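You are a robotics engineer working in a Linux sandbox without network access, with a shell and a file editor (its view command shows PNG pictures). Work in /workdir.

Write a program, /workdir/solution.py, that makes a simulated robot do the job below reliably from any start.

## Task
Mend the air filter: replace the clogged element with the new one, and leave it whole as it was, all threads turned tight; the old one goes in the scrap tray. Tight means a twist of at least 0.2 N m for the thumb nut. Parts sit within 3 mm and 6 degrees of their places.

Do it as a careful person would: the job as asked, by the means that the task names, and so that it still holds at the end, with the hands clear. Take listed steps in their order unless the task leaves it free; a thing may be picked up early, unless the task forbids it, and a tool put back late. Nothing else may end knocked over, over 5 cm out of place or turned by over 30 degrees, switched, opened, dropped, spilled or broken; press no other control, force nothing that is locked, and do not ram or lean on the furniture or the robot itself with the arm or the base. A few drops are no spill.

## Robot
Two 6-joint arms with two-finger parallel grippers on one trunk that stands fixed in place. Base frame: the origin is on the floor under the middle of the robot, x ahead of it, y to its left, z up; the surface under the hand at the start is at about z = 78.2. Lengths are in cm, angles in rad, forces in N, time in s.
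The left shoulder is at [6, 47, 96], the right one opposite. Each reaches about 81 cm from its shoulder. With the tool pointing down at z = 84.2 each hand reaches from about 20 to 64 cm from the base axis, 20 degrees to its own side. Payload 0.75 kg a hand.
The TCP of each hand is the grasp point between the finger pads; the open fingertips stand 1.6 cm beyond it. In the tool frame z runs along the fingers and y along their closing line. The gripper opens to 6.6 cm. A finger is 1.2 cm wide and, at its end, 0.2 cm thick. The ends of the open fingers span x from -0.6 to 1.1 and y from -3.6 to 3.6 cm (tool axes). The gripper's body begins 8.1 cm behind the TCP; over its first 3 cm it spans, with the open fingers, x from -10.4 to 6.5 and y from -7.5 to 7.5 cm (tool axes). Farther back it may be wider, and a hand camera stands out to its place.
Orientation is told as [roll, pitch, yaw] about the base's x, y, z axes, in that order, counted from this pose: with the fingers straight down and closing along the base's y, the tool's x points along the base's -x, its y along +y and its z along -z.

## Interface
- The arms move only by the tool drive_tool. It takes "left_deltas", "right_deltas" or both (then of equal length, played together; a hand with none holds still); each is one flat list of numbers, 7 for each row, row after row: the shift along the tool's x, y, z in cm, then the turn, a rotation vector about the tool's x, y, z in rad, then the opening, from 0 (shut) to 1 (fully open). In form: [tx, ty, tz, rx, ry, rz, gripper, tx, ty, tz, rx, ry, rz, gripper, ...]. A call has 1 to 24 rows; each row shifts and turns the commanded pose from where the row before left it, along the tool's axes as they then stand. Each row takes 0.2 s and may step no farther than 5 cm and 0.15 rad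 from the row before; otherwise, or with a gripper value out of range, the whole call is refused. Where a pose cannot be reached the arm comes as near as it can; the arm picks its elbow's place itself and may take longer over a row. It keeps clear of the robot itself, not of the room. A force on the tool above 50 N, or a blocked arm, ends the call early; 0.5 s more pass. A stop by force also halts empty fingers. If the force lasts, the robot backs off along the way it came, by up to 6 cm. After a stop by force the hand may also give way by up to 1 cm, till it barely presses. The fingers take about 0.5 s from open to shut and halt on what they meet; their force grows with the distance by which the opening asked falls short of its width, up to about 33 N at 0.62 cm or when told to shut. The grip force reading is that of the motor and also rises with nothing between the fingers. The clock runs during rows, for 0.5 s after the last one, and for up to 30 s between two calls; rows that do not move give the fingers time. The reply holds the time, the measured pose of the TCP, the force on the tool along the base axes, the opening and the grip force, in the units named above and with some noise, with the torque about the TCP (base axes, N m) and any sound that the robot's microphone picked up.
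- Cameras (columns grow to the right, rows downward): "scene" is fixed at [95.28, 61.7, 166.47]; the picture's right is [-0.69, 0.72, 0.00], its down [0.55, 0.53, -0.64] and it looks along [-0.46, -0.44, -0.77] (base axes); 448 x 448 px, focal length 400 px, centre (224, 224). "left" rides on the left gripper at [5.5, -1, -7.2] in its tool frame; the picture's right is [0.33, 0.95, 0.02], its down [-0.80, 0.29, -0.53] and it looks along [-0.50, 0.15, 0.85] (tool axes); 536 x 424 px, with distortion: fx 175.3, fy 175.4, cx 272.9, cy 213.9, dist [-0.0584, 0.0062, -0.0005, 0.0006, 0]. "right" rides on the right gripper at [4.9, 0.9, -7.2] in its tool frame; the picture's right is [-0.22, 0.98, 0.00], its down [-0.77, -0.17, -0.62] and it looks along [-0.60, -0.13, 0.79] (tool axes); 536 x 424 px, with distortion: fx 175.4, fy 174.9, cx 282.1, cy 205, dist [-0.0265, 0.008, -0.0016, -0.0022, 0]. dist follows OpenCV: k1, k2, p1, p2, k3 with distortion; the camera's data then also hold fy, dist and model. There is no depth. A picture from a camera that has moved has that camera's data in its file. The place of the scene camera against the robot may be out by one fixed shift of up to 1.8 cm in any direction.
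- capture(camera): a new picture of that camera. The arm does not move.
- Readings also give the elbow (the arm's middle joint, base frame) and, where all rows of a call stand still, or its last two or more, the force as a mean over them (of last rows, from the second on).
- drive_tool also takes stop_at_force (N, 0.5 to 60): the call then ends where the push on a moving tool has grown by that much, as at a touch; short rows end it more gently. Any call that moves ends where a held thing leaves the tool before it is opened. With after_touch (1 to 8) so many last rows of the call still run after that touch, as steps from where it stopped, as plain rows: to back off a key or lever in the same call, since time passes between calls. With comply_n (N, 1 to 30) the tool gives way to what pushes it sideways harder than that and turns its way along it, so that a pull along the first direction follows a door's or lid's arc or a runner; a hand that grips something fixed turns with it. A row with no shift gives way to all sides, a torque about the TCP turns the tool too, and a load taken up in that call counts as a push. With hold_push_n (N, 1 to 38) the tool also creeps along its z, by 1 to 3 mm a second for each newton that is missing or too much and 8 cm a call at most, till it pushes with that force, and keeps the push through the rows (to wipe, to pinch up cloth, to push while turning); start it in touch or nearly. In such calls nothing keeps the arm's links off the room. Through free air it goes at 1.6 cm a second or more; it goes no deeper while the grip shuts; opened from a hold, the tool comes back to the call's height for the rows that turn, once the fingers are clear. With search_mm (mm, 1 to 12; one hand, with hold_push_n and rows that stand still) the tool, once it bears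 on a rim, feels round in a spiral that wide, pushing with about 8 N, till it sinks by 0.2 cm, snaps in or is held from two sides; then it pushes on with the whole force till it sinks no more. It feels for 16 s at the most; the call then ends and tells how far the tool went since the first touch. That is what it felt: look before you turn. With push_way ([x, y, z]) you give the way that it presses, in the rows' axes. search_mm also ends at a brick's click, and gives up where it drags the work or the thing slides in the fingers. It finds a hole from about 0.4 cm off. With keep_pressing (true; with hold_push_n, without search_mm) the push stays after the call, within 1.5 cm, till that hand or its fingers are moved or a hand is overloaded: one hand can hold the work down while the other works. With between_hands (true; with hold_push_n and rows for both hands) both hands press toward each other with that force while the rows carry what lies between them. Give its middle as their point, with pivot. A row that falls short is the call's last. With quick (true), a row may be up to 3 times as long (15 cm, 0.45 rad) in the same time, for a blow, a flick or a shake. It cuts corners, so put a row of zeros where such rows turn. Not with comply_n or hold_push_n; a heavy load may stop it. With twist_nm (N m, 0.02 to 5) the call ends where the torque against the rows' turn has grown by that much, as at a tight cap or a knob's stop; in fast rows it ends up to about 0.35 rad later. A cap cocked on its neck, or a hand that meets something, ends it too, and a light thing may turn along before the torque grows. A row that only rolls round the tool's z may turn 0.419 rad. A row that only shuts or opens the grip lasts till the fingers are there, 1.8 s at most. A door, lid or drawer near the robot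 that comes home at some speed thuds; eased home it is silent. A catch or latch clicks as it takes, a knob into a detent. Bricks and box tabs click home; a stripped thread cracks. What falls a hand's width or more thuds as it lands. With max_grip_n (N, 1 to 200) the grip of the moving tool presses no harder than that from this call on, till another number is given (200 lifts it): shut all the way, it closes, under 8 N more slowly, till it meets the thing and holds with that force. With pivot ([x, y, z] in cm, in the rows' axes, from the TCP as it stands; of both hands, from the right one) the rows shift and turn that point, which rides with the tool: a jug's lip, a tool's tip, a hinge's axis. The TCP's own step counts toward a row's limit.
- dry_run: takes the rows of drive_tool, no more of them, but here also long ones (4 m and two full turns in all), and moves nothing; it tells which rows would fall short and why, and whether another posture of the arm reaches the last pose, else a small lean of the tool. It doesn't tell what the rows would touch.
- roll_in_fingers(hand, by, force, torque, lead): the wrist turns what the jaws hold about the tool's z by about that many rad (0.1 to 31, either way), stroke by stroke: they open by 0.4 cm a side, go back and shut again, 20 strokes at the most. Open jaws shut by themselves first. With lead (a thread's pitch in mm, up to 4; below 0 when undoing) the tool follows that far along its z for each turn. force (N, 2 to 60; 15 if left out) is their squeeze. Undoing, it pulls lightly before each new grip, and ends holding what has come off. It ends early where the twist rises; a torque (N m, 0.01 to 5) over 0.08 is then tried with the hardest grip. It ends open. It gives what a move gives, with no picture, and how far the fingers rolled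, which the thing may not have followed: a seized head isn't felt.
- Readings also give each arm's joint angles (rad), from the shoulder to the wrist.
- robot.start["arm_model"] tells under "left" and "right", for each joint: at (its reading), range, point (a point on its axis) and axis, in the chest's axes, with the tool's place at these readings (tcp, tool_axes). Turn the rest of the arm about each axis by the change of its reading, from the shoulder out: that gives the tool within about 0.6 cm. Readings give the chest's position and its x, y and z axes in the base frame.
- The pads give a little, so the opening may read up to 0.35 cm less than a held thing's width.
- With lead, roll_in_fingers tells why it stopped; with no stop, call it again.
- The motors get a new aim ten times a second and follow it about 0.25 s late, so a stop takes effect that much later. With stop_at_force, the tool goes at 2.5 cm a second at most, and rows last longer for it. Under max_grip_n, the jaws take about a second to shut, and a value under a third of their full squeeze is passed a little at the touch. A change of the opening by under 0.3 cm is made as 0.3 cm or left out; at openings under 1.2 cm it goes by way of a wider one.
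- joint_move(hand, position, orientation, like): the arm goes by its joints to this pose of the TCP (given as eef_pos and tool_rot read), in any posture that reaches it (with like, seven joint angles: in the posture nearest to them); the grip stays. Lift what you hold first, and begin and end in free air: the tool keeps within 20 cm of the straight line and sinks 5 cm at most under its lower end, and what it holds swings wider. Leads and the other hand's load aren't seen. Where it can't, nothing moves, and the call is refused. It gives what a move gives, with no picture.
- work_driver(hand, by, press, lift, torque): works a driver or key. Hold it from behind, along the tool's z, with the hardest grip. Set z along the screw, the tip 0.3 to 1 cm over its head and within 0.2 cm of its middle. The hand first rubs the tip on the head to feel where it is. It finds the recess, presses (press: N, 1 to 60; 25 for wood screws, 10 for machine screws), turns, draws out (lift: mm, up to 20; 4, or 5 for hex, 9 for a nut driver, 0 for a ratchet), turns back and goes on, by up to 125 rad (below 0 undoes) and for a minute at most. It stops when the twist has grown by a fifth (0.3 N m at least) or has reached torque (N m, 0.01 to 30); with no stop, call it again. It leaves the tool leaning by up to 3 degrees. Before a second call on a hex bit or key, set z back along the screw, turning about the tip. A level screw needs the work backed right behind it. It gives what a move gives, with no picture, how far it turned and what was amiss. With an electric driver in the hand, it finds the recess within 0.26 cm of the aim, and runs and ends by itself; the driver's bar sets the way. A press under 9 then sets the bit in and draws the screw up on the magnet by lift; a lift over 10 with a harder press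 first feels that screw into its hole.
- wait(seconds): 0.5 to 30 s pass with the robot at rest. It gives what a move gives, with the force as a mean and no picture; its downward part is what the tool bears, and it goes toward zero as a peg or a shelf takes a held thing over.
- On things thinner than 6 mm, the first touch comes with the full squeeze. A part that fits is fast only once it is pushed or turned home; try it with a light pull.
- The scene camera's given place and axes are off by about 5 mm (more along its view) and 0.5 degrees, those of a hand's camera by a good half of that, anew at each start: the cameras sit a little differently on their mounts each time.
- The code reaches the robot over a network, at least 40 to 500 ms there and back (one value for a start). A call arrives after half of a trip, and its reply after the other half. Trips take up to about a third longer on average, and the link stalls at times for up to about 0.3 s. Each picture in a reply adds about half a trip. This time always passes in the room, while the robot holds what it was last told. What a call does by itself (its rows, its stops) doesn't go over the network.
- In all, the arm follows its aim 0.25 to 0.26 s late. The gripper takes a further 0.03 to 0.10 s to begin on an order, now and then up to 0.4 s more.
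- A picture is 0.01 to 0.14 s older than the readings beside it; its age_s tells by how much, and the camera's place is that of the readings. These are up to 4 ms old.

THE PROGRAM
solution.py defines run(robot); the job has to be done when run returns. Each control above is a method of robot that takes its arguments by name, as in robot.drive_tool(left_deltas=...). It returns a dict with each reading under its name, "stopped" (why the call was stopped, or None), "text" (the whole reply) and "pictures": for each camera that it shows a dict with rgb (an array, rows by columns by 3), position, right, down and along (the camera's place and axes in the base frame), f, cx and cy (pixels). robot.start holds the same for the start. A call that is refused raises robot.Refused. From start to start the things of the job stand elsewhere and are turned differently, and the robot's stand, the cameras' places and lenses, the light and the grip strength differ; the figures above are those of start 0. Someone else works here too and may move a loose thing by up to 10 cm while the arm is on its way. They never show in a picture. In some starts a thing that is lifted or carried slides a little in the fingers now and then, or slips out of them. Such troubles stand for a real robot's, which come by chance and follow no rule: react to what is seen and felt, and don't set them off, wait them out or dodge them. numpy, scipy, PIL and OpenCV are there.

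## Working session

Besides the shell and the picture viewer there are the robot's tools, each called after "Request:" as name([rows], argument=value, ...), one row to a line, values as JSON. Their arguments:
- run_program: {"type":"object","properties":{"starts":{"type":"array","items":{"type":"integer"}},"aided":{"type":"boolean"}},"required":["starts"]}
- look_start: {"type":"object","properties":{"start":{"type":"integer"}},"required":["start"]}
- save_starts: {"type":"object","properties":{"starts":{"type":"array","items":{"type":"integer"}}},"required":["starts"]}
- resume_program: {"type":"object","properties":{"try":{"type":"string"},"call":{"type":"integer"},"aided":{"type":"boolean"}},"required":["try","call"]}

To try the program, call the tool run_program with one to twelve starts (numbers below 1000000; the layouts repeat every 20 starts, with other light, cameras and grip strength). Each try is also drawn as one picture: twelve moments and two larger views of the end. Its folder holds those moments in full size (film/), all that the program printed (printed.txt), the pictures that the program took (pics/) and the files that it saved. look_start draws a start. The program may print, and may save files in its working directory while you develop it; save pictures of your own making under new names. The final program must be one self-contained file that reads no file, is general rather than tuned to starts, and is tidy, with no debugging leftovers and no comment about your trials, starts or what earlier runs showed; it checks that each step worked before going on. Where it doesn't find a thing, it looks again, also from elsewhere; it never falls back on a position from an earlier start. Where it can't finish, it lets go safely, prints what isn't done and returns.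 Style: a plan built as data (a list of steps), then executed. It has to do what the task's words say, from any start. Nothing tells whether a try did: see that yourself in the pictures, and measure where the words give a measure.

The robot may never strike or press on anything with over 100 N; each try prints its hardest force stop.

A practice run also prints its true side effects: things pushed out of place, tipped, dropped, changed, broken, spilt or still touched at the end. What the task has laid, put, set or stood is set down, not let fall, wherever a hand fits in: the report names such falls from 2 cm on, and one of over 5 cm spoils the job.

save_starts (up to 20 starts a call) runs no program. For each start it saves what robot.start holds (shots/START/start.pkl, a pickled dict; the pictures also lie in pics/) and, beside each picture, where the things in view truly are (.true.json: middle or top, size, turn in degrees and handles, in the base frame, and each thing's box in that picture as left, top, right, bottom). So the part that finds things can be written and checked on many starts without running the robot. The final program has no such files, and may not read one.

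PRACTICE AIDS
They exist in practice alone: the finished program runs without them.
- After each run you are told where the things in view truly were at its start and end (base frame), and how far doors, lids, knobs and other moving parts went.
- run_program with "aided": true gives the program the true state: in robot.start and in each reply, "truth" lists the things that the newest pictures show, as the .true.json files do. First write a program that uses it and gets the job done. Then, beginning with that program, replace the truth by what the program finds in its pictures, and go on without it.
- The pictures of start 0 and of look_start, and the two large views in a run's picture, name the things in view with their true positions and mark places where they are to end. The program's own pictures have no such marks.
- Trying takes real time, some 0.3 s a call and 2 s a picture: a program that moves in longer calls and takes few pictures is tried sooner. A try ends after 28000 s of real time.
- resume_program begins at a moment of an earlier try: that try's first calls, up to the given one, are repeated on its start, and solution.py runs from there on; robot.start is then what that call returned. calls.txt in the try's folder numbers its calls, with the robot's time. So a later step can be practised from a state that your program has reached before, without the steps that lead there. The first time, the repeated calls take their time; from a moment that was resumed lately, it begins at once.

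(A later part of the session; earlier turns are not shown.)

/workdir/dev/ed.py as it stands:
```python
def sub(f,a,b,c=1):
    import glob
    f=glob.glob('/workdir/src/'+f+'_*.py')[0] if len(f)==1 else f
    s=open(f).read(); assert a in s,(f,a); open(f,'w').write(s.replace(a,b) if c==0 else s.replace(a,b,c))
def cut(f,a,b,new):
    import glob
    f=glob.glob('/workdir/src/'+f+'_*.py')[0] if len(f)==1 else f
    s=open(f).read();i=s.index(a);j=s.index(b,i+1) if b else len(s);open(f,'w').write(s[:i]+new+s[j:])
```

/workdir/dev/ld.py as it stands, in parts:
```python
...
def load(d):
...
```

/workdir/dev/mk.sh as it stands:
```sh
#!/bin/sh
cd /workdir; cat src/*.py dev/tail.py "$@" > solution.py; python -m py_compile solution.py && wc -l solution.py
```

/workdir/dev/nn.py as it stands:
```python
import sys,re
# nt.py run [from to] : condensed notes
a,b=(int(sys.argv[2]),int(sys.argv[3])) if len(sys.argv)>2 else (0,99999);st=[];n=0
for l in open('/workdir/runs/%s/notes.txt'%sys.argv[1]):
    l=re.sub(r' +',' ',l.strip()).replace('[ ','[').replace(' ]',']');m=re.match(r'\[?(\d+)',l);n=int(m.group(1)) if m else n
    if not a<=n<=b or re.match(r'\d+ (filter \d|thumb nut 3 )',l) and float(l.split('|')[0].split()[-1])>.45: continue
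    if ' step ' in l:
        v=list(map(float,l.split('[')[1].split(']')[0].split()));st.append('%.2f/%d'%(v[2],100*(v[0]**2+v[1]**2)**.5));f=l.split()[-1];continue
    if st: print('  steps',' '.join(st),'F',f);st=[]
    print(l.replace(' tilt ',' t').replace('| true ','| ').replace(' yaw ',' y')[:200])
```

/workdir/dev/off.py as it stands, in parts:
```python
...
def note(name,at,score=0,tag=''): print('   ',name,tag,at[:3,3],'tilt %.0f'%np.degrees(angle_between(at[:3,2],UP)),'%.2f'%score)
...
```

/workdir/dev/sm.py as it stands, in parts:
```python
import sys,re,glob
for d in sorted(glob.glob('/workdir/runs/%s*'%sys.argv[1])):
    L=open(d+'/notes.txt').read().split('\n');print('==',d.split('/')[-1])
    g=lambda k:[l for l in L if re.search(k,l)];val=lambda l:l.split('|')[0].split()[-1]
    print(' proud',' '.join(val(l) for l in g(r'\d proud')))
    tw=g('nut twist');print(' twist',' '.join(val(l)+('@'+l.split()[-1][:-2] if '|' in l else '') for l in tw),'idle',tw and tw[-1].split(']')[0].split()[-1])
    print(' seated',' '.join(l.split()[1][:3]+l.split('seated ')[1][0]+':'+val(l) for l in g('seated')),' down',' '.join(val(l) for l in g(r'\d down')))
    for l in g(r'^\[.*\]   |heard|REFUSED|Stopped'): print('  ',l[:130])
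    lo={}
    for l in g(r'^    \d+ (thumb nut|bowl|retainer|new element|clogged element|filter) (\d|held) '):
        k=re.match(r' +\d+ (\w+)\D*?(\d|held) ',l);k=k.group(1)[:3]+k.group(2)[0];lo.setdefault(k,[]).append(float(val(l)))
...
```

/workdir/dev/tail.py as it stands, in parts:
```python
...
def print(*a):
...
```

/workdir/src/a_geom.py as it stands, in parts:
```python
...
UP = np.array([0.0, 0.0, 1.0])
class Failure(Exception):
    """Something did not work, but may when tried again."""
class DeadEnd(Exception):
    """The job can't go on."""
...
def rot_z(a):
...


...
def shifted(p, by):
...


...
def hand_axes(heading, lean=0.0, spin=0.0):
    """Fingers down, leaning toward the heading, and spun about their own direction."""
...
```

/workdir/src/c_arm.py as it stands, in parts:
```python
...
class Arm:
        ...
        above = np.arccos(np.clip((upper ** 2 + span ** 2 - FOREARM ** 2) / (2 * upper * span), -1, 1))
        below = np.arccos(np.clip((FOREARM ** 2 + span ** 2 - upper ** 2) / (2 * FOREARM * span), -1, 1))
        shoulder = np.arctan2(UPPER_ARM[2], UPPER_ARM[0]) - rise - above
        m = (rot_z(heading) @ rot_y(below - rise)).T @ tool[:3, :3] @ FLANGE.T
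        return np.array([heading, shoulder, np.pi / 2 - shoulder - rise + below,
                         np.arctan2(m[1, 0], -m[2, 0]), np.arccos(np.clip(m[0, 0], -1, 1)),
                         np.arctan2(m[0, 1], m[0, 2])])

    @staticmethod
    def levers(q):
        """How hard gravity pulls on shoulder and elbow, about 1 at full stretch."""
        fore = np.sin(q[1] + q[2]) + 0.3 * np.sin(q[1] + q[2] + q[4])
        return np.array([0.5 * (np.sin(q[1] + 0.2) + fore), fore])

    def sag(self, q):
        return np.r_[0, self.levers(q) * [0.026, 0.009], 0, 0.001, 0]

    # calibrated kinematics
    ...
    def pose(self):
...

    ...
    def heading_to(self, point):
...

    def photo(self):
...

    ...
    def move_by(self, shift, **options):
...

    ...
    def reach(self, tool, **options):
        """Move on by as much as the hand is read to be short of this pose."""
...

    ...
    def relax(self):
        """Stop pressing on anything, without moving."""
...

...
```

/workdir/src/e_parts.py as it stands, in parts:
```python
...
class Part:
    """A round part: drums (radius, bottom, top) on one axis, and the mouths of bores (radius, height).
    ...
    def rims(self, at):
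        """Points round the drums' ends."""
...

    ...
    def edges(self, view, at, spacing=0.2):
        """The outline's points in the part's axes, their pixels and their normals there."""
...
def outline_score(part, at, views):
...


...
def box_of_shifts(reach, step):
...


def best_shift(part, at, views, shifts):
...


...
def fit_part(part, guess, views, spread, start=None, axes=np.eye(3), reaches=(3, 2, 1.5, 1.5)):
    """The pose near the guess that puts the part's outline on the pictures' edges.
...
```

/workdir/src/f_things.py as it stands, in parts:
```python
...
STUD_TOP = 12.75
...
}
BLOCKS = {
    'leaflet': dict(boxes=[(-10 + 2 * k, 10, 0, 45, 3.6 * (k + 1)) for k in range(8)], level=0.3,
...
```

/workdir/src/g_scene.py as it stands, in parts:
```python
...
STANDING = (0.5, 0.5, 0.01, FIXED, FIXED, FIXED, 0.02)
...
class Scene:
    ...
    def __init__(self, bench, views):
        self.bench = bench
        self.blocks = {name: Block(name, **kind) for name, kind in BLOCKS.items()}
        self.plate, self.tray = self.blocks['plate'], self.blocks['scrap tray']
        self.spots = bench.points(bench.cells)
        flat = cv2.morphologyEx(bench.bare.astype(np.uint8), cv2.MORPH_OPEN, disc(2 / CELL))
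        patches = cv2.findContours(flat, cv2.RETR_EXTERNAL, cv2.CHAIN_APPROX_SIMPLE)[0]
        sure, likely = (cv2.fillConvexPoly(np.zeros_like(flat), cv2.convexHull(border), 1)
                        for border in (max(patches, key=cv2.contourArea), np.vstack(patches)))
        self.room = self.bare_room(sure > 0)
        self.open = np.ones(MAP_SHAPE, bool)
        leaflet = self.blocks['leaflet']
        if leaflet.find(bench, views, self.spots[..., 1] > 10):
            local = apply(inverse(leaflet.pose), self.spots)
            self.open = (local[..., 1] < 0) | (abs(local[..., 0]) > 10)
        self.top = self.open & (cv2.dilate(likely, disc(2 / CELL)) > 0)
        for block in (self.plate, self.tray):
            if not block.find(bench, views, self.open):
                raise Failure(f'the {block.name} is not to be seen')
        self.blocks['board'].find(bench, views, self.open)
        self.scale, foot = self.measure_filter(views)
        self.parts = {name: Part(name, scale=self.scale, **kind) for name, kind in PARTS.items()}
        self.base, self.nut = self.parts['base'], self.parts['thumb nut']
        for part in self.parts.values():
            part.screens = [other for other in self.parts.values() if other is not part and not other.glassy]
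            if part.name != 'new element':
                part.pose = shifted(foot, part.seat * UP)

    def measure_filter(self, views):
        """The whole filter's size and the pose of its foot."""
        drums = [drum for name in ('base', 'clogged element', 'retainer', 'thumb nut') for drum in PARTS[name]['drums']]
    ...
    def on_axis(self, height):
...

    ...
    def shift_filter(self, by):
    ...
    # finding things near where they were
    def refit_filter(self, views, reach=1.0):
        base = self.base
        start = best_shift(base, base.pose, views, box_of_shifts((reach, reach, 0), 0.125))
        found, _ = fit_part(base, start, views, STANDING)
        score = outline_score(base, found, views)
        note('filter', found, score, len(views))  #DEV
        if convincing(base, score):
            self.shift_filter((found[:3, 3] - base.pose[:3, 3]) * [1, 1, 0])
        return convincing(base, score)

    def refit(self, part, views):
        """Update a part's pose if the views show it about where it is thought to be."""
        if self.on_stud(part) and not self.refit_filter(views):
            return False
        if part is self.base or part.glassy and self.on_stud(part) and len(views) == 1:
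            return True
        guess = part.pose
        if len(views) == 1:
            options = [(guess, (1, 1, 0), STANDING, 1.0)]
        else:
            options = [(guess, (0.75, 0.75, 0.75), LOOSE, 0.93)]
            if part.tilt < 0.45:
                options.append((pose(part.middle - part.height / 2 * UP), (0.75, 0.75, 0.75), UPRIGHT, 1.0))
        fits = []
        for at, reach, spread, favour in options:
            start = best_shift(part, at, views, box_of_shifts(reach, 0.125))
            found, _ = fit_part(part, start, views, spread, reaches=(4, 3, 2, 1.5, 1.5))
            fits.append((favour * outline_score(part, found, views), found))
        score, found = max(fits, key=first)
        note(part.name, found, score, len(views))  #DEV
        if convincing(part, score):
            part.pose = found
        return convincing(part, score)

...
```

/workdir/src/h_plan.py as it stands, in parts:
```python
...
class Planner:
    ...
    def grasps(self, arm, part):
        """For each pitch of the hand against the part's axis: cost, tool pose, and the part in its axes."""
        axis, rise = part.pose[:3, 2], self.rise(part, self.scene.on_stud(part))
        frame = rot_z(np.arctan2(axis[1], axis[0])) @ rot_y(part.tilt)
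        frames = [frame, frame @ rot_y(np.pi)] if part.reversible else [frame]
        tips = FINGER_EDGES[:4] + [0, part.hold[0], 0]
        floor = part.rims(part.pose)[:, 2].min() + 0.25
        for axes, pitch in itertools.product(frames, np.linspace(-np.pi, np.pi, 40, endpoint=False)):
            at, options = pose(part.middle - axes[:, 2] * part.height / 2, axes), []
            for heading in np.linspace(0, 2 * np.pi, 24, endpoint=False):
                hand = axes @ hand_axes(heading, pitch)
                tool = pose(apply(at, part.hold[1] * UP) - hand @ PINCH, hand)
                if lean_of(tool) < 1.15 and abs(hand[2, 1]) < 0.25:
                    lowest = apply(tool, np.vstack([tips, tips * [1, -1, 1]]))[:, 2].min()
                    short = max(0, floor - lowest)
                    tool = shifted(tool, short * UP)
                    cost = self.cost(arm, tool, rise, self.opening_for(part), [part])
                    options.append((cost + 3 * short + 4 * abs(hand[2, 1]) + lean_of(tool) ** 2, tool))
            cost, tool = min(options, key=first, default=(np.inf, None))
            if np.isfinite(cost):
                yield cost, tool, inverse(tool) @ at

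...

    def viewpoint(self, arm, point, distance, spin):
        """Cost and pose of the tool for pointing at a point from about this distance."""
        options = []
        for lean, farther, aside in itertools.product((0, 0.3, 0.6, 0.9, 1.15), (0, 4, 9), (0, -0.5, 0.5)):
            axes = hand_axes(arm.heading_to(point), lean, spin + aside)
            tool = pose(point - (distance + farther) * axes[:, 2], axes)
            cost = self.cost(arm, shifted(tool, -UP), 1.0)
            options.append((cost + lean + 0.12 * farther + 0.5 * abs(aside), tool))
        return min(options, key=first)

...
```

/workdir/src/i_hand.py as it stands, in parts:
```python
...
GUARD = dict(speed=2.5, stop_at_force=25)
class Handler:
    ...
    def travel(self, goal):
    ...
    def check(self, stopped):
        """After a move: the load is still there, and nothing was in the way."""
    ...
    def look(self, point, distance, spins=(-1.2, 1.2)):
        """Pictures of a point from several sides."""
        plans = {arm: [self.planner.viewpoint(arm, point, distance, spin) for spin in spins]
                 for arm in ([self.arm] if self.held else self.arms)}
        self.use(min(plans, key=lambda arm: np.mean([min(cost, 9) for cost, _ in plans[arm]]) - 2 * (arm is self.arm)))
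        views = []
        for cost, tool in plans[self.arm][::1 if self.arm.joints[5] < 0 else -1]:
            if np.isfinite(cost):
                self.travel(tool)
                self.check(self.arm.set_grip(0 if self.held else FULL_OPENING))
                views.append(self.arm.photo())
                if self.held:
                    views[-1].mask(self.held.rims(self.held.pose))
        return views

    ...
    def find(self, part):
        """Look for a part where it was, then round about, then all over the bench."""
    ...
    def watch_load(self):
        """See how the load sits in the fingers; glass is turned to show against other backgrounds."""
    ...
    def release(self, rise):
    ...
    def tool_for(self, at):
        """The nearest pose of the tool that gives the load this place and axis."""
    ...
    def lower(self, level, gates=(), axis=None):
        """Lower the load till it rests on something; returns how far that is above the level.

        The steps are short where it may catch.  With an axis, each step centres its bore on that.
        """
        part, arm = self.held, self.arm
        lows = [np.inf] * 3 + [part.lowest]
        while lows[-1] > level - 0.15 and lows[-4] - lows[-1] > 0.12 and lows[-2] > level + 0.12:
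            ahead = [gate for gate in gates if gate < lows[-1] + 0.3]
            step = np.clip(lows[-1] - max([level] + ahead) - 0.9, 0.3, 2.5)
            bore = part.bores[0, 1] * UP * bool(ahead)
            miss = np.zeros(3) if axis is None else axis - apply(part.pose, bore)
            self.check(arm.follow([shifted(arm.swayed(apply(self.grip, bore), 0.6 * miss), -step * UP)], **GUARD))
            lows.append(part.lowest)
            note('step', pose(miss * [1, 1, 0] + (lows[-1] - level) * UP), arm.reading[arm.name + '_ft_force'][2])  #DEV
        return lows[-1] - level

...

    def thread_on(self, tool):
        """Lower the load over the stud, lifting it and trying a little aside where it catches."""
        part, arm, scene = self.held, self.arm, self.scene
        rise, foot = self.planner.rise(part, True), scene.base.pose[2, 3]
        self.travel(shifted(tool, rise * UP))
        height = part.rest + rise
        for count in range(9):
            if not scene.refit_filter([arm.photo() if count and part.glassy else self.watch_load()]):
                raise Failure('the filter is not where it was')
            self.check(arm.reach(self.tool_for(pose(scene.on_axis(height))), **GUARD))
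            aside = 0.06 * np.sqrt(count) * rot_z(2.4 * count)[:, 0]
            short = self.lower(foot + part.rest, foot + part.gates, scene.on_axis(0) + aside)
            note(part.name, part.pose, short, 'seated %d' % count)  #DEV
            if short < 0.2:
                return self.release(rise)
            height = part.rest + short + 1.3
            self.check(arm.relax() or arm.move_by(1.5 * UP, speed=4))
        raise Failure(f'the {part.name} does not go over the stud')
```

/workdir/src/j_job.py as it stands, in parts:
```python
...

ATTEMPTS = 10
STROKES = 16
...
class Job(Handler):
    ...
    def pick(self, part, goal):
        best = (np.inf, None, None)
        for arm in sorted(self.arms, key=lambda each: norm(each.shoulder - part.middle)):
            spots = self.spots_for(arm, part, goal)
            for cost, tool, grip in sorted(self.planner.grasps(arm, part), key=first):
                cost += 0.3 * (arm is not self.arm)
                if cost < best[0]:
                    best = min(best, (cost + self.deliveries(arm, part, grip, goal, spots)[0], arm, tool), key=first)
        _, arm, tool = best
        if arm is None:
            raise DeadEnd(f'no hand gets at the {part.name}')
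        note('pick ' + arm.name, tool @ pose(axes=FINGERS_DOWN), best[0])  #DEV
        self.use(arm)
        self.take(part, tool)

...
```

```bash
cd /workdir/dev && python - <<'E'
from ed import *
import pickle
print(pickle.load(open('../runs/020_start23/state.pkl','rb'))['height'])
sub('f','''BLOCKS = {''','''BASE_EDGES = dict(drums=[(0.3, 4.6, STUD_TOP)], bores=[(3.0, 4.6), (3.4, 4.6)])   # those that always show
BLOCKS = {''')
sub('g','''                part.pose = shifted(foot, part.seat * UP)
''','''                part.pose = shifted(foot, part.seat * UP)
        self.base_edges = Part('base', scale=self.scale, **BASE_EDGES)
        self.base_edges.screens = self.base.screens
''')
cut('g','    def refit_filter(','    def refit(','''    def refit_filter(self, views, reach=1.0):
        """Update the filter's place if the views show enough of its base about there."""
        model, before = self.base_edges, self.base.pose
        if sum(len(model.edges(view, before)[0]) for view in views) < 60:
            return False
        start = best_shift(model, before, views, box_of_shifts((reach, reach, 0), 0.125))
        found, _ = fit_part(model, start, views, STANDING)
        score = outline_score(model, found, views)
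        note('filter', found, score, len(views))  #DEV
        if score > 0.44:
            self.shift_filter((found - before)[:3, 3] * [1, 1, 0])
        return score > 0.44

''')
sub('h','''        floor = part.rims(part.pose)[:, 2].min() + 0.25
''','''        floor = max(part.lowest, self.scene.bench.height - 0.1) + 0.25
''')
sub('j','''            raise DeadEnd(f'no hand gets at the {part.name}')''','''            raise Failure(f'no hand gets at the {part.name}')''')
sub('j','ATTEMPTS = 10','ATTEMPTS = 14')
cut('h','    def viewpoint(','    @staticmethod\n    def raised','''    def viewpoint(self, arm, point, distance, spin, load=None):
        """Cost and pose of the tool for looking at a point from about this distance, past its load."""
        options = []
        past = np.array([4.0, 0.0, load.height]) if load else np.zeros(3)
        for lean, farther, aside in itertools.product((0, 0.3, 0.6, 0.9, 1.15), (0, 4, 9), (0, -0.5, 0.5)):
            axes = hand_axes(arm.heading_to(point), lean, spin + aside)
            tool = pose(point - axes @ (past + (distance + farther) * UP), axes)
            cost = self.cost(arm, shifted(tool, -UP), 1.0, ignore=[load])
            options.append((cost + lean + 0.12 * farther + 0.5 * abs(aside), tool))
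        return min(options, key=first)

''')
sub('i','self.planner.viewpoint(arm, point, distance, spin) for','self.planner.viewpoint(arm, point, distance, spin, self.held) for')
sub('i','''            lows.append(part.lowest)
''','''            if ahead and ahead[0] > part.lowest + 0.3 and not part.glassy:
                self.watch_load()
                if part.tilt > 0.2:
                    break
            lows.append(part.lowest)
''')
sub('i','''        The steps are short where it may catch.  With an axis, each step centres its bore on that.
''','''        The steps are short at the gates, and a look shows that it has passed them rather than
        swung in the fingers.  With an axis, each step centres its bore on that.
''')
cut('i','    def thread_on(',None,'''    def thread_on(self, tool):
        """Lower the load over the stud, lifting it and trying a little aside where it catches."""
        part, arm, scene = self.held, self.arm, self.scene
        rise, foot = self.planner.rise(part, True), scene.on_axis(0)
        self.travel(shifted(tool, rise * UP))
        if not scene.refit_filter([self.watch_load()]):
            self.find(scene.base)
            self.travel(shifted(tool, scene.on_axis(rise) - foot))
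            self.watch_load()
        height = part.rest + rise
        for count in range(6):
            self.check(arm.reach(self.tool_for(pose(scene.on_axis(height))), **GUARD))
            aside = 0.06 * np.sqrt(count) * rot_z(2.4 * count)[:, 0]
            short = self.lower(foot[2] + part.rest, foot[2] + part.gates, scene.on_axis(0) + aside)
            note(part.name, part.pose, short, 'seated %d' % count)  #DEV
            if short < 0.2:
                return self.release(rise)
            height = part.rest + short + 1.3
            self.check(arm.relax() or arm.move_by(1.5 * UP, speed=4))
            scene.refit_filter([arm.photo() if part.glassy else self.watch_load()])
        raise Failure(f'the {part.name} does not go over the stud')
''')
E
cd ..; dev/mk.sh; python dev/nn.py 020_start23 495 520 | cut -c1-200; python dev/nn.py 020_start41 366 395 | cut -c1-200
```

```text
78.77517303716468
1867 solution.py
496 bowl held [36.82 24.22 88.38] t83 0.15 | [34.1, 23.6] z0 85.7 t88 y109.0
496 put [37.92 11.47 88.68] t53 1.08
505 bowl held [36.83 10.98 91.98] t1 0.51 | [37.4, 11.1] z0 92.1 t1 y129.0
505 regrip [0.23 -0.16 0.21] t1 0.00
  steps 7.29/9 4.94/18 2.47/9 2.15/3 1.78/2 1.50/3 1.01/1 0.84/13 0.57/9 0.18/7 0.08/16 0.07/5 F 6.00
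518 bowl seated 0 [36.91 10.96 82.67] t0 0.07 | [37.6, 11.1] z0 82.7 t1 y129.0
  steps 0.01/3 -0.04/2 F 6.00
367 new element seated 0 [38.31 -10.43 82.24] t4 -0.04 | [38.1, -10.7] z0 82.2 t52 y115.0
376 filter 2 [38.78 -9.47 78.39] t0 0.10 | [39.2, -7.6] z0 78.4 t0 y-47.0
394 new element 2 [38.29 -6.75 81.45] t0 0.09 | [33.3, -13.0] z0 77.9 t90 y119.0
394 new element search 4 [35.41 -11.72 80.09] t92 0.46 | [33.3, -13.0] z0 77.9 t90 y119.0
```

Request:
run_program(starts=[32,33,34,35,36,37,38,39], aided=true)

```text
start 32: the program ran to its end; ended at 744 s after 621 calls; force stops 0; side effects: none; picture: runs/021_start32/film.png
truly, at the start (base frame, cm): air filter base middle [42.5, 1.5, 83.8], turned -117.0 degrees; new element middle [45.4, 30.2, 81.0], turned 35.0 degrees; element retainer middle [42.5, 1.5, 87.5], turned -117.0 degrees; filter bowl middle [42.5, 1.5, 85.2], turned -117.0 degrees; thumb nut middle [42.5, 1.5, 89.6], turned -117.0 degrees; clogged element middle [42.5, 1.5, 84.1], turned -117.0 degrees; scrap top [50.8, -15.1, 77.9], turned -80.0 degrees; scrap tray middle [50.8, -15.1, 79.1], turned -80.0 degrees; spares board middle [43.3, 28.7, 78.0], turned -101.0 degrees; airbrush needle stop middle [65.4, -21.8, 78.1], turned to 0.0 degrees (shut 0.0, open 360.0); airbrush middle [65.2, -28.3, 78.4], turned -80.0 degrees; used cotton swab middle [66.0, 27.5, 77.7], turned -82.0 degrees
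truly, at the end (base frame, cm): air filter base middle [40.6, 3.9, 83.8], turned -118.0 degrees; new element middle [40.6, 3.9, 84.1], turned -14.0 degrees; element retainer middle [40.6, 3.9, 87.5], turned -3.0 degrees; filter bowl middle [31.8, 21.2, 81.2], turned 89.0 degrees; thumb nut middle [46.7, 14.9, 78.3], turned 79.0 degrees; clogged element middle [51.3, -16.0, 80.5], turned -144.0 degrees; scrap top [50.8, -15.1, 77.9], turned -80.0 degrees; spares board middle [43.3, 28.7, 78.0], turned -101.0 degrees; air filter leaflet middle [47.8, 63.7, 91.4], turned -87.0 degrees
truly, parts that move: airbrush needle stop turns from 0 (shut) to 360 (open) degrees: 0 at the start, 0 to 0 on the way, 0 at the end; airbrush air button slides from 0 (shut) to 2 (open) mm: -0 at the start, -0 to -0 on the way, -0 at the end
451   the fingers missed the bowl
489   no hand gets at the bowl
526   no hand gets at the bowl
544   no hand gets at the bowl
562   no hand gets at the bowl
580   no hand gets at the bowl
598   no hand gets at the bowl
621 Stopped: too many tries with the bowl. Not done: fit the bowl; put the thumb nut on; tighten the thumb nut; ta

start 33: the program ran to its end; ended at 901 s after 708 calls; force stops 1, the hardest at 54 N; side effects: none; picture: runs/021_start33/film.png
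truly, at the start (base frame, cm): air filter base middle [44.3, 3.3, 84.7], turned -112.0 degrees; new element middle [47.6, 24.3, 82.1], turned -74.0 degrees; element retainer middle [44.3, 3.3, 88.2], turned -112.0 degrees; filter bowl middle [44.3, 3.3, 86.0], turned -112.0 degrees; thumb nut middle [44.3, 3.3, 90.5], turned -56.0 degrees; clogged element middle [44.3, 3.3, 85.0], turned -112.0 degrees; scrap top [40.6, -27.2, 79.1], turned -94.0 degrees; spares board middle [47.4, 22.1, 79.2], turned -79.0 degrees; scrap tray middle [40.6, -27.2, 80.2], turned -94.0 degrees; air filter leaflet middle [49.9, 53.2, 92.2], turned -93.0 degrees; mixing cup middle [64.8, 37.6, 80.8], turned -139.0 degrees; used cotton swab middle [68.0, 17.2, 78.9], turned -89.0 degrees; air hose middle [69.3, 7.5, 79.6]
truly, at the end (base frame, cm): air filter base middle [42.4, 3.4, 84.7], turned -131.0 degrees; new element middle [42.4, 3.3, 85.0], turned 112.0 degrees; element retainer middle [42.4, 3.4, 88.2], turned -107.0 degrees; filter bowl middle [42.5, 3.4, 86.0], turned 150.0 degrees; thumb nut middle [42.4, 3.4, 90.2], turned 37.0 degrees; clogged element middle [40.5, -28.1, 81.6], turned 40.0 degrees; scrap top [40.6, -27.2, 79.1], turned -94.0 degrees; scrap tray middle [40.6, -27.2, 80.2], turned -94.0 degrees; air filter leaflet middle [49.9, 53.2, 92.2], turned -93.0 degrees; spares board middle [47.4, 22.1, 79.2], turned -79.0 degrees
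truly, parts that move: airbrush needle stop turns from 0 (shut) to 360 (open) degrees: 0 at the start, 0 to 0 on the way, 0 at the end; airbrush air button slides from 0 (shut) to 2 (open) mm: -0 at the start, -0 to -0 on the way, -0 at the end
445   the left arm stopped: stopped in row 6 (left hand): the force on the tool passed its limit at 54 N (the read
708 The filter is mended.

start 34: the program ran to its end; ended at 902 s after 598 calls; force stops 0; side effects: none; picture: runs/021_start34/film.png
truly, at the start (base frame, cm): air filter base middle [37.3, 7.9, 83.8], turned -67.0 degrees; new element middle [39.6, 28.9, 81.3], turned 161.0 degrees; element retainer middle [37.3, 7.9, 87.3], turned -67.0 degrees; filter bowl middle [37.3, 7.9, 85.1], turned -67.0 degrees; thumb nut middle [37.3, 7.9, 89.5], turned -73.0 degrees; clogged element middle [37.3, 7.9, 84.1], turned -67.0 degrees; scrap top [46.0, -18.6, 78.3], turned -71.0 degrees; spares board middle [39.3, 32.0, 78.3], turned -89.0 degrees; scrap tray middle [46.0, -18.6, 79.4], turned -71.0 degrees; used cotton swab middle [63.9, 25.9, 78.0], turned -84.0 degrees; mixing cup middle [62.0, 47.2, 79.9], turned -92.0 degrees; air filter leaflet middle [45.5, 61.9, 90.2], turned -92.0 degrees; air hose middle [65.6, 16.2, 78.7]; airbrush needle stop middle [62.2, -23.4, 78.4], turned to 0.0 degrees (shut 0.0, open 360.0); airbrush middle [61.8, -29.9, 78.7], turned -81.0 degrees
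truly, at the end (base frame, cm): air filter base middle [37.3, 7.9, 83.8], turned -67.0 degrees; new element middle [37.3, 7.9, 84.1], turned -88.0 degrees; element retainer middle [37.4, 7.9, 87.3], turned -71.0 degrees; filter bowl middle [37.3, 7.8, 85.1], turned 98.0 degrees; thumb nut middle [37.3, 7.9, 89.3], turned -139.0 degrees; clogged element middle [46.1, -18.1, 80.7], turned 164.0 degrees; scrap top [46.0, -18.6, 78.3], turned -71.0 degrees; spares board middle [39.3, 32.0, 78.3], turned -89.0 degrees; air filter leaflet middle [45.5, 61.9, 90.2], turned -92.0 degrees; scrap tray middle [46.0, -18.6, 79.4], turned -71.0 degrees
truly, parts that move: airbrush needle stop turns from 0 (shut) to 360 (open) degrees: 0 at the start, 0 to 0 on the way, 0 at the end; airbrush air button slides from 0 (shut) to 2 (open) mm: -0 at the start, -0 to -0 on the way, -0 at the end; paint mixer shaft turns from 0 (shut) to 360 (open) degrees: 0 at the start, 0 to 0 on the way, 0 at the end; airbrush paint lever turns from 0 (shut) to 22 (open) degrees: -0 at the start, -0 to -0 on the way, -0 at the end
437   the thumb nut slipped out of the fingers
598 The filter is mended.

start 35: the program ran to its end; ended at 1260 s after 883 calls; force stops 0; side effects: none; picture: runs/021_start35/film.png
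truly, at the start (base frame, cm): air filter base middle [40.7, 8.1, 83.5], turned -113.0 degrees; new element middle [52.8, 21.3, 80.8], turned -116.0 degrees; element retainer middle [40.7, 8.1, 87.1], turned -113.0 degrees; filter bowl middle [40.7, 8.1, 84.8], turned -113.0 degrees; thumb nut middle [40.7, 8.1, 89.1], turned -113.0 degrees; clogged element middle [40.7, 8.1, 83.8], turned -113.0 degrees; scrap top [41.0, -15.6, 77.9], turned -114.0 degrees; scrap tray middle [41.0, -15.6, 78.9], turned -114.0 degrees; spares board middle [49.9, 23.3, 77.9], turned -125.0 degrees; air filter leaflet middle [54.3, 53.8, 90.7], turned -90.0 degrees; used cotton swab middle [69.1, 16.2, 77.7], turned -88.0 degrees; air hose middle [68.6, 7.4, 78.3]; airbrush needle stop middle [63.9, -32.7, 78.0], turned to 0.0 degrees (shut 0.0, open 360.0)
truly, at the end (base frame, cm): air filter base middle [42.2, 5.0, 83.5], turned -102.0 degrees; new element middle [42.1, 5.0, 83.8], turned -75.0 degrees; element retainer middle [42.2, 5.0, 87.1], turned -106.0 degrees; filter bowl middle [42.2, 5.0, 84.8], turned 93.0 degrees; thumb nut middle [42.2, 5.0, 89.1], turned 133.0 degrees; clogged element middle [40.9, -15.6, 80.3], turned -173.0 degrees; scrap top [41.0, -15.6, 77.9], turned -114.0 degrees; air filter leaflet middle [54.3, 53.8, 90.7], turned -90.0 degrees; scrap tray middle [41.0, -15.6, 78.9], turned -114.0 degrees; spares board middle [49.9, 23.3, 77.9], turned -125.0 degrees
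truly, parts that move: airbrush needle stop turns from 0 (shut) to 360 (open) degrees: 0 at the start, 0 to 0 on the way, 0 at the end; airbrush air button slides from 0 (shut) to 2 (open) mm: -0 at the start, -0 to -0 on the way, -0 at the end
528   the bowl does not go over the stud
811   the thumb nut is not where it was
883 The filter is mended.

start 36: the program ran to its end; ended at 724 s after 586 calls; force stops 0; side effects: none; picture: runs/021_start36/film.png
truly, at the start (base frame, cm): air filter base middle [40.5, 8.6, 85.1], turned -120.0 degrees; new element middle [41.3, 25.9, 82.4], turned -136.0 degrees; element retainer middle [40.5, 8.6, 88.8], turned -120.0 degrees; filter bowl middle [40.5, 8.6, 86.5], turned -120.0 degrees; thumb nut middle [40.5, 8.6, 91.0], turned 53.0 degrees; clogged element middle [40.5, 8.6, 85.4], turned -120.0 degrees; scrap top [30.6, -12.0, 79.2], turned -90.0 degrees; scrap tray middle [30.6, -12.0, 80.2], turned -90.0 degrees; spares board middle [36.8, 24.7, 79.3], turned -122.0 degrees; used cotton swab middle [58.8, 25.8, 79.0], turned -86.0 degrees; air filter leaflet middle [37.6, 60.5, 92.5], turned -92.0 degrees; airbrush needle stop middle [54.9, -23.3, 79.4], turned to 0.0 degrees (shut 0.0, open 360.0); mixing cup middle [55.8, 46.5, 80.9], turned -49.0 degrees; airbrush middle [54.3, -29.8, 79.7], turned -84.0 degrees; air hose middle [63.4, 16.2, 79.7]
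truly, at the end (base frame, cm): air filter base middle [40.5, 8.6, 85.1], turned -121.0 degrees; new element middle [40.4, 8.6, 85.4], turned -98.0 degrees; element retainer middle [40.5, 8.7, 88.8], turned 92.0 degrees; filter bowl middle [40.5, 8.6, 86.5], turned 52.0 degrees; thumb nut middle [40.5, 8.6, 90.9], turned -156.0 degrees; clogged element middle [33.1, -11.5, 81.8], turned -79.0 degrees; scrap top [30.6, -12.0, 79.2], turned -90.0 degrees; air filter leaflet middle [37.6, 60.5, 92.5], turned -92.0 degrees; spares board middle [36.8, 24.7, 79.3], turned -122.0 degrees; scrap tray middle [30.6, -12.0, 80.2], turned -90.0 degrees; mixing cup middle [55.8, 46.5, 80.9], turned -49.0 degrees; airbrush middle [54.3, -29.8, 79.7], turned -84.0 degrees; airbrush needle stop middle [54.9, -23.3, 79.4], turned to 0.0 degrees (shut 0.0, open 360.0)
truly, parts that move: airbrush needle stop turns from 0 (shut) to 360 (open) degrees: 0 at the start, 0 to 0 on the way, 0 at the end; airbrush air button slides from 0 (shut) to 2 (open) mm: -0 at the start, -0 to -0 on the way, -0 at the end; airbrush paint lever turns from 0 (shut) to 22 (open) degrees: -0 at the start, -0 to -0 on the way, -0 at the end
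586 The filter is mended.

start 37: the program ran to its end; ended at 880 s after 652 calls; force stops 0; side effects: none; picture: runs/021_start37/film.png
truly, at the start (base frame, cm): air filter base middle [44.6, -3.4, 84.8], turned -48.0 degrees; new element middle [42.1, 20.4, 81.5], turned -15.0 degrees; element retainer middle [44.6, -3.4, 88.5], turned -48.0 degrees; filter bowl middle [44.6, -3.4, 86.2], turned -48.0 degrees; thumb nut middle [44.6, -3.4, 90.7], turned -68.0 degrees; clogged element middle [44.6, -3.4, 85.1], turned -48.0 degrees; scrap top [35.5, -28.3, 78.9], turned -93.0 degrees; scrap tray middle [35.5, -28.3, 80.0], turned -93.0 degrees; spares board middle [47.7, 13.4, 79.0], turned -101.0 degrees; airbrush needle stop middle [60.7, -38.5, 79.1], turned to 0.0 degrees (shut 0.0, open 360.0)
truly, at the end (base frame, cm): air filter base middle [42.6, -5.6, 84.8], turned -39.0 degrees; new element middle [42.7, -5.6, 85.1], turned 159.0 degrees; element retainer middle [42.7, -5.7, 88.5], turned -152.0 degrees; filter bowl middle [42.7, -5.7, 86.2], turned -66.0 degrees; thumb nut middle [42.6, -5.6, 90.6], turned -162.0 degrees; clogged element middle [35.2, -28.7, 81.5], turned 166.0 degrees; scrap top [35.5, -28.3, 78.9], turned -93.0 degrees; air filter leaflet middle [42.9, 46.7, 91.1], turned -91.0 degrees; scrap tray middle [35.5, -28.3, 80.0], turned -93.0 degrees; spares board middle [47.7, 13.4, 79.0], turned -101.0 degrees
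truly, parts that move: airbrush needle stop turns from 0 (shut) to 360 (open) degrees: 0 at the start, 0 to 0 on the way, 0 at the end; airbrush air button slides from 0 (shut) to 2 (open) mm: -0 at the start, -0 to -0 on the way, -0 at the end; airbrush paint lever turns from 0 (shut) to 22 (open) degrees: -0 at the start, -0 to -0 on the way, -0 at the end
195   the thumb nut slipped out of the fingers
652 The filter is mended.

start 38: the program ran to its end; ended at 929 s after 648 calls; force stops 0; side effects: none; picture: runs/021_start38/film.png
truly, at the start (base frame, cm): air filter base middle [42.1, 4.2, 84.7], turned -53.0 degrees; new element middle [45.7, 17.9, 82.1], turned -149.0 degrees; element retainer middle [42.1, 4.2, 88.2], turned -53.0 degrees; filter bowl middle [42.1, 4.2, 86.0], turned -53.0 degrees; thumb nut middle [42.1, 4.2, 90.1], turned -53.0 degrees; clogged element middle [42.1, 4.2, 84.9], turned -53.0 degrees; scrap top [37.5, -25.2, 79.2], turned -116.0 degrees; spares board middle [45.5, 19.8, 79.2], turned -89.0 degrees; scrap tray middle [37.5, -25.2, 80.3], turned -116.0 degrees; used cotton swab middle [62.3, 16.6, 78.9], turned -85.0 degrees; air filter leaflet middle [39.3, 52.4, 92.9], turned -83.0 degrees; air hose middle [64.6, 6.9, 79.6]; airbrush needle stop middle [59.6, -32.6, 79.3], turned to 0.0 degrees (shut 0.0, open 360.0); mixing cup middle [66.9, 41.6, 80.7], turned -100.0 degrees
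truly, at the end (base frame, cm): air filter base middle [41.9, 4.3, 84.7], turned -54.0 degrees; new element middle [41.9, 4.2, 84.9], turned 150.0 degrees; element retainer middle [41.8, 4.2, 88.2], turned -59.0 degrees; filter bowl middle [41.9, 4.2, 86.0], turned -77.0 degrees; thumb nut middle [41.9, 4.3, 90.1], turned 172.0 degrees; clogged element middle [37.5, -25.0, 81.6], turned 81.0 degrees; scrap top [37.5, -25.2, 79.2], turned -116.0 degrees; air filter leaflet middle [39.3, 52.4, 92.9], turned -83.0 degrees; scrap tray middle [37.5, -25.2, 80.3], turned -116.0 degrees; spares board middle [45.5, 19.8, 79.2], turned -89.0 degrees
truly, parts that move: airbrush needle stop turns from 0 (shut) to 360 (open) degrees: 0 at the start, 0 to 0 on the way, 0 at the end; airbrush air button slides from 0 (shut) to 2 (open) mm: -0 at the start, -0 to -0 on the way, -0 at the end
567   the fingers missed the thumb nut
648 The filter is mended.

start 39: the program ran to its end; ended at 806 s after 606 calls; force stops 0; side effects: none; picture: runs/021_start39/film.png
truly, at the start (base frame, cm): air filter base middle [37.9, -3.3, 85.0], turned -73.0 degrees; new element middle [41.8, 22.0, 82.3], turned -162.0 degrees; element retainer middle [37.9, -3.3, 88.5], turned -73.0 degrees; filter bowl middle [37.9, -3.3, 86.3], turned -73.0 degrees; thumb nut middle [37.9, -3.3, 90.6], turned -70.0 degrees; clogged element middle [37.9, -3.3, 85.2], turned -73.0 degrees; scrap top [38.8, -19.0, 79.3], turned -83.0 degrees; spares board middle [37.6, 25.6, 79.4], turned -67.0 degrees; scrap tray middle [38.8, -19.0, 80.5], turned -83.0 degrees; used cotton swab middle [64.1, 19.2, 79.1], turned -92.0 degrees; air hose middle [66.5, 8.4, 79.8]; airbrush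 needle stop middle [57.0, -29.6, 79.5], turned to 0.0 degrees (shut 0.0, open 360.0); airbrush middle [56.0, -36.1, 79.8], turned -87.0 degrees
truly, at the end (base frame, cm): air filter base middle [37.8, -3.5, 85.0], turned -74.0 degrees; new element middle [37.7, -3.5, 85.2], turned 134.0 degrees; element retainer middle [37.7, -3.5, 88.5], turned -43.0 degrees; filter bowl middle [37.8, -3.4, 86.3], turned -47.0 degrees; thumb nut middle [37.8, -3.5, 90.5], turned 139.0 degrees; clogged element middle [38.8, -19.0, 81.8], turned 58.0 degrees; scrap top [38.8, -18.9, 79.3], turned -83.0 degrees; air filter leaflet middle [43.5, 57.7, 92.7], turned -85.0 degrees; spares board middle [37.5, 25.6, 79.4], turned -67.0 degrees; scrap tray middle [38.8, -18.9, 80.5], turned -83.0 degrees; airbrush middle [56.0, -36.1, 79.8], turned -87.0 degrees; airbrush needle stop middle [57.0, -29.6, 79.5], turned to 0.0 degrees (shut 0.0, open 360.0)
truly, parts that move: airbrush needle stop turns from 0 (shut) to 360 (open) degrees: 0 at the start, 0 to 0 on the way, 0 at the end; airbrush air button slides from 0 (shut) to 2 (open) mm: -0 at the start, -0 to -0 on the way, -0 at the end; paint mixer shaft turns from 0 (shut) to 360 (open) degrees: 0 at the start, 0 to 0 on the way, 0 at the end; airbrush paint lever turns from 0 (shut) to 22 (open) degrees: -0 at the start, -0 to -0 on the way, -0 at the end
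606 The filter is mended.
```

```bash
cd /workdir; python dev/sm.py 021 | grep -v "REFUSED\|no hand" | cut -c1-190; python dev/nn.py 021_start32 436 530 | cut -c1-150
```

```text
== 021_start32
 proud 0.04 0.13 0.27 0.36 0.46 0.54 0.53 0.56
 twist  idle []
 seated new0:-0.07 ret0:-0.06  down -0.10 -0.05 -0.15 0.03
   [451 t560 r661]   the fingers missed the bowl
   [621 t744 r805] Stopped: too many tries with the bowl. Not done: fit the bowl; put the thumb nut on; tighten the thumb nut; take t
 low bow2 0.10 ret1 0.46
== 021_start33
 proud 0.17 0.29 0.38 0.48 0.57 0.64 0.62 0.53 0.42 0.34 0.22 0.17 0.04 -0.02 -0.11 -0.17
 twist 0.31@38 0.32@37 0.25@37 0.22@37 0.18@37 0.15@37 0.31@37 idle 0.08
 seated new0:-0.24 ret0:1.68 ret0:-0.24 bow0:-0.08 thu0:-0.07  down -0.19 -0.11 -0.03 0.01 -0.14
   [445 t559 r648]   the left arm stopped: stopped in row 6 (left hand): the force on the tool passed its limit at 54 N (the readings
 low bowh 0.35 fil1 0.46 fil2 0.37 ret1 0.48
== 021_start34
 proud 0.28 0.38 0.45 0.58 0.67 0.65 0.57 0.47 0.40 0.32 0.24 0.13 0.03 -0.04
 twist 0.29@-137 0.31@-138 0.30@-138 0.23@-138 0.27@-138 idle 0.07
 seated new0:-0.07 ret0:-0.10 bow0:-0.02 thu0:0.03  down 0.05 -0.01 0.02 -0.04
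   [437 t644 r694]   the thumb nut slipped out of the fingers
 low ret1 0.45
== 021_start35
 proud 0.12 0.21 0.27 0.37 0.47 0.56 0.72 0.80 0.80 0.79 0.70 0.59 0.51 0.42 0.34 0.20 0.15 0.07 -0.02
 twist 0.06@120 0.04@120 0.09@120 0.04@120 0.06@120 0.03@120 0.11@120 0.08@121 0.06@121 0.06@121 0.05@121 0.09@121 0.33@134 0.34@134 0.41@133 0.34@133 0.32@133 idle 0.09
 seated new0:-0.01 ret0:0.02 bow0:0.46 bow1:0.47 bow2:0.44 bow3:0.40 bow4:0.39 bow5:0.33 bow0:0.02 bow0:0.36 bow1:0.01 thu0:-0.01  down 0.00 0.14 0.01 -0.12 0.09
   [528 t753 r933]   the bowl does not go over the stud
   [811 t1170 r1469]   the thumb nut is not where it was
 low bow1 0.31 bowh 0.26 fil2 0.05 ret1 0.48
== 021_start36
 proud 0.11 0.19 0.30 0.44 0.51 0.56 0.55 0.45 0.40 0.23 0.18 0.09 -0.01 -0.08
 twist 0.35@-151 0.33@-151 0.26@-151 0.22@-151 0.19@-151 0.00@-151 0.06@-151 0.14@-151 0.14@-152 0.18@-153 0.21@-155 0.26@-156 idle 0.1
 seated new0:-0.09 ret0:-0.03 bow0:0.41 bow1:0.03 thu0:0.03  down 0.02 -0.05 -0.12 -0.15
 low 
== 021_start37
 proud 0.14 0.17 0.34 0.44 0.54 0.56 0.62 0.61 0.53 0.42 0.27 0.20 0.13 0.02 -0.06 -0.09
 twist 0.24@-155 0.26@-157 0.42@-159 0.49@-160 0.49@-161 idle 0.09
 seated new0:-0.17 ret0:-0.18 bow0:-0.06 thu0:0.46 thu1:0.01  down -0.01 0.01 -0.20 -0.15
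   [195 t272 r379]   the thumb nut slipped out of the fingers
 low bow1 0.35 bowh 0.32 ret1 0.46
== 021_start38
 proud 0.08 0.15 0.28 0.37 0.44 0.58 0.69 0.71 0.69 0.58 0.53 0.42 0.36 0.23 0.11 0.04 -0.04
 twist 0.34@178 0.39@176 0.44@175 0.45@173 0.48@172 idle 0.09
 seated new0:-0.04 ret0:0.01 bow0:1.58 bow1:0.01 thu0:-0.08  down -0.06 0.07 -0.15 0.10
   [567 t796 r943]   the fingers missed the thumb nut
 low ret1 0.41
== 021_start39
 proud 0.12 0.28 0.36 0.51 0.59 0.67 0.75 0.78 0.74 0.70 0.59 0.52 0.38 0.28 0.17 0.12 0.04 -0.07
 twist 0.29@156 0.20@155 0.18@153 0.19@151 0.22@149 0.26@146 0.26@144 0.24@142 0.27@140 idle 0.1
 seated new0:-0.10 ret0:-0.18 bow0:0.02 thu0:-0.06  down 0.07 -0.01 0.07 0.00
 low bowh 0.35
443 retainer 2 [40.61 4.01 86.6] t0 0.60 | [40.6, 3.9] z0 86.6 t0 y-3.0
[443 t547 r653] fit the bowl
443 pick left [36.23 17.09 84.25] t9 0.20
447 bowl 1 [36.29 16.96 77.51] t0 0.61 | [36.2, 16.8] z0 77.5 t0 y87.0
[451 t560 r661] the fingers missed the bowl
468 bowl 2 [36.01 17.51 77.9] t1 0.10 | [31.8, 21.2] z0 77.5 t0 y89.0
480 bowl search 4 [38.02 9.87 80.22] t87 0.31 | [31.8, 21.2] z0 77.5 t0 y89.0
489 bowl 2 [38.74 9.28 79.99] t89 0.26 | [31.8, 21.2] z0 77.5 t0 y89.0
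[489 t603 r691] no hand gets at the bowl
506 bowl 2 [38.82 9.3 80.31] t94 0.21 | [31.8, 21.2] z0 77.5 t0 y89.0
519 bowl search 4 [44.82 -3.73 80.66] t43 0.13 | [31.8, 21.2] z0 77.5 t0 y89.0
519 bowl search 4 [38.61 4.53 82.2] t93 0.27 | [31.8, 21.2] z0 77.5 t0 y89.0
526 bowl 2 [38.35 4.5 80.78] t92 0.33 | [31.8, 21.2] z0 77.5 t0 y89.0
[526 t646 r730] no hand gets at the bowl
```

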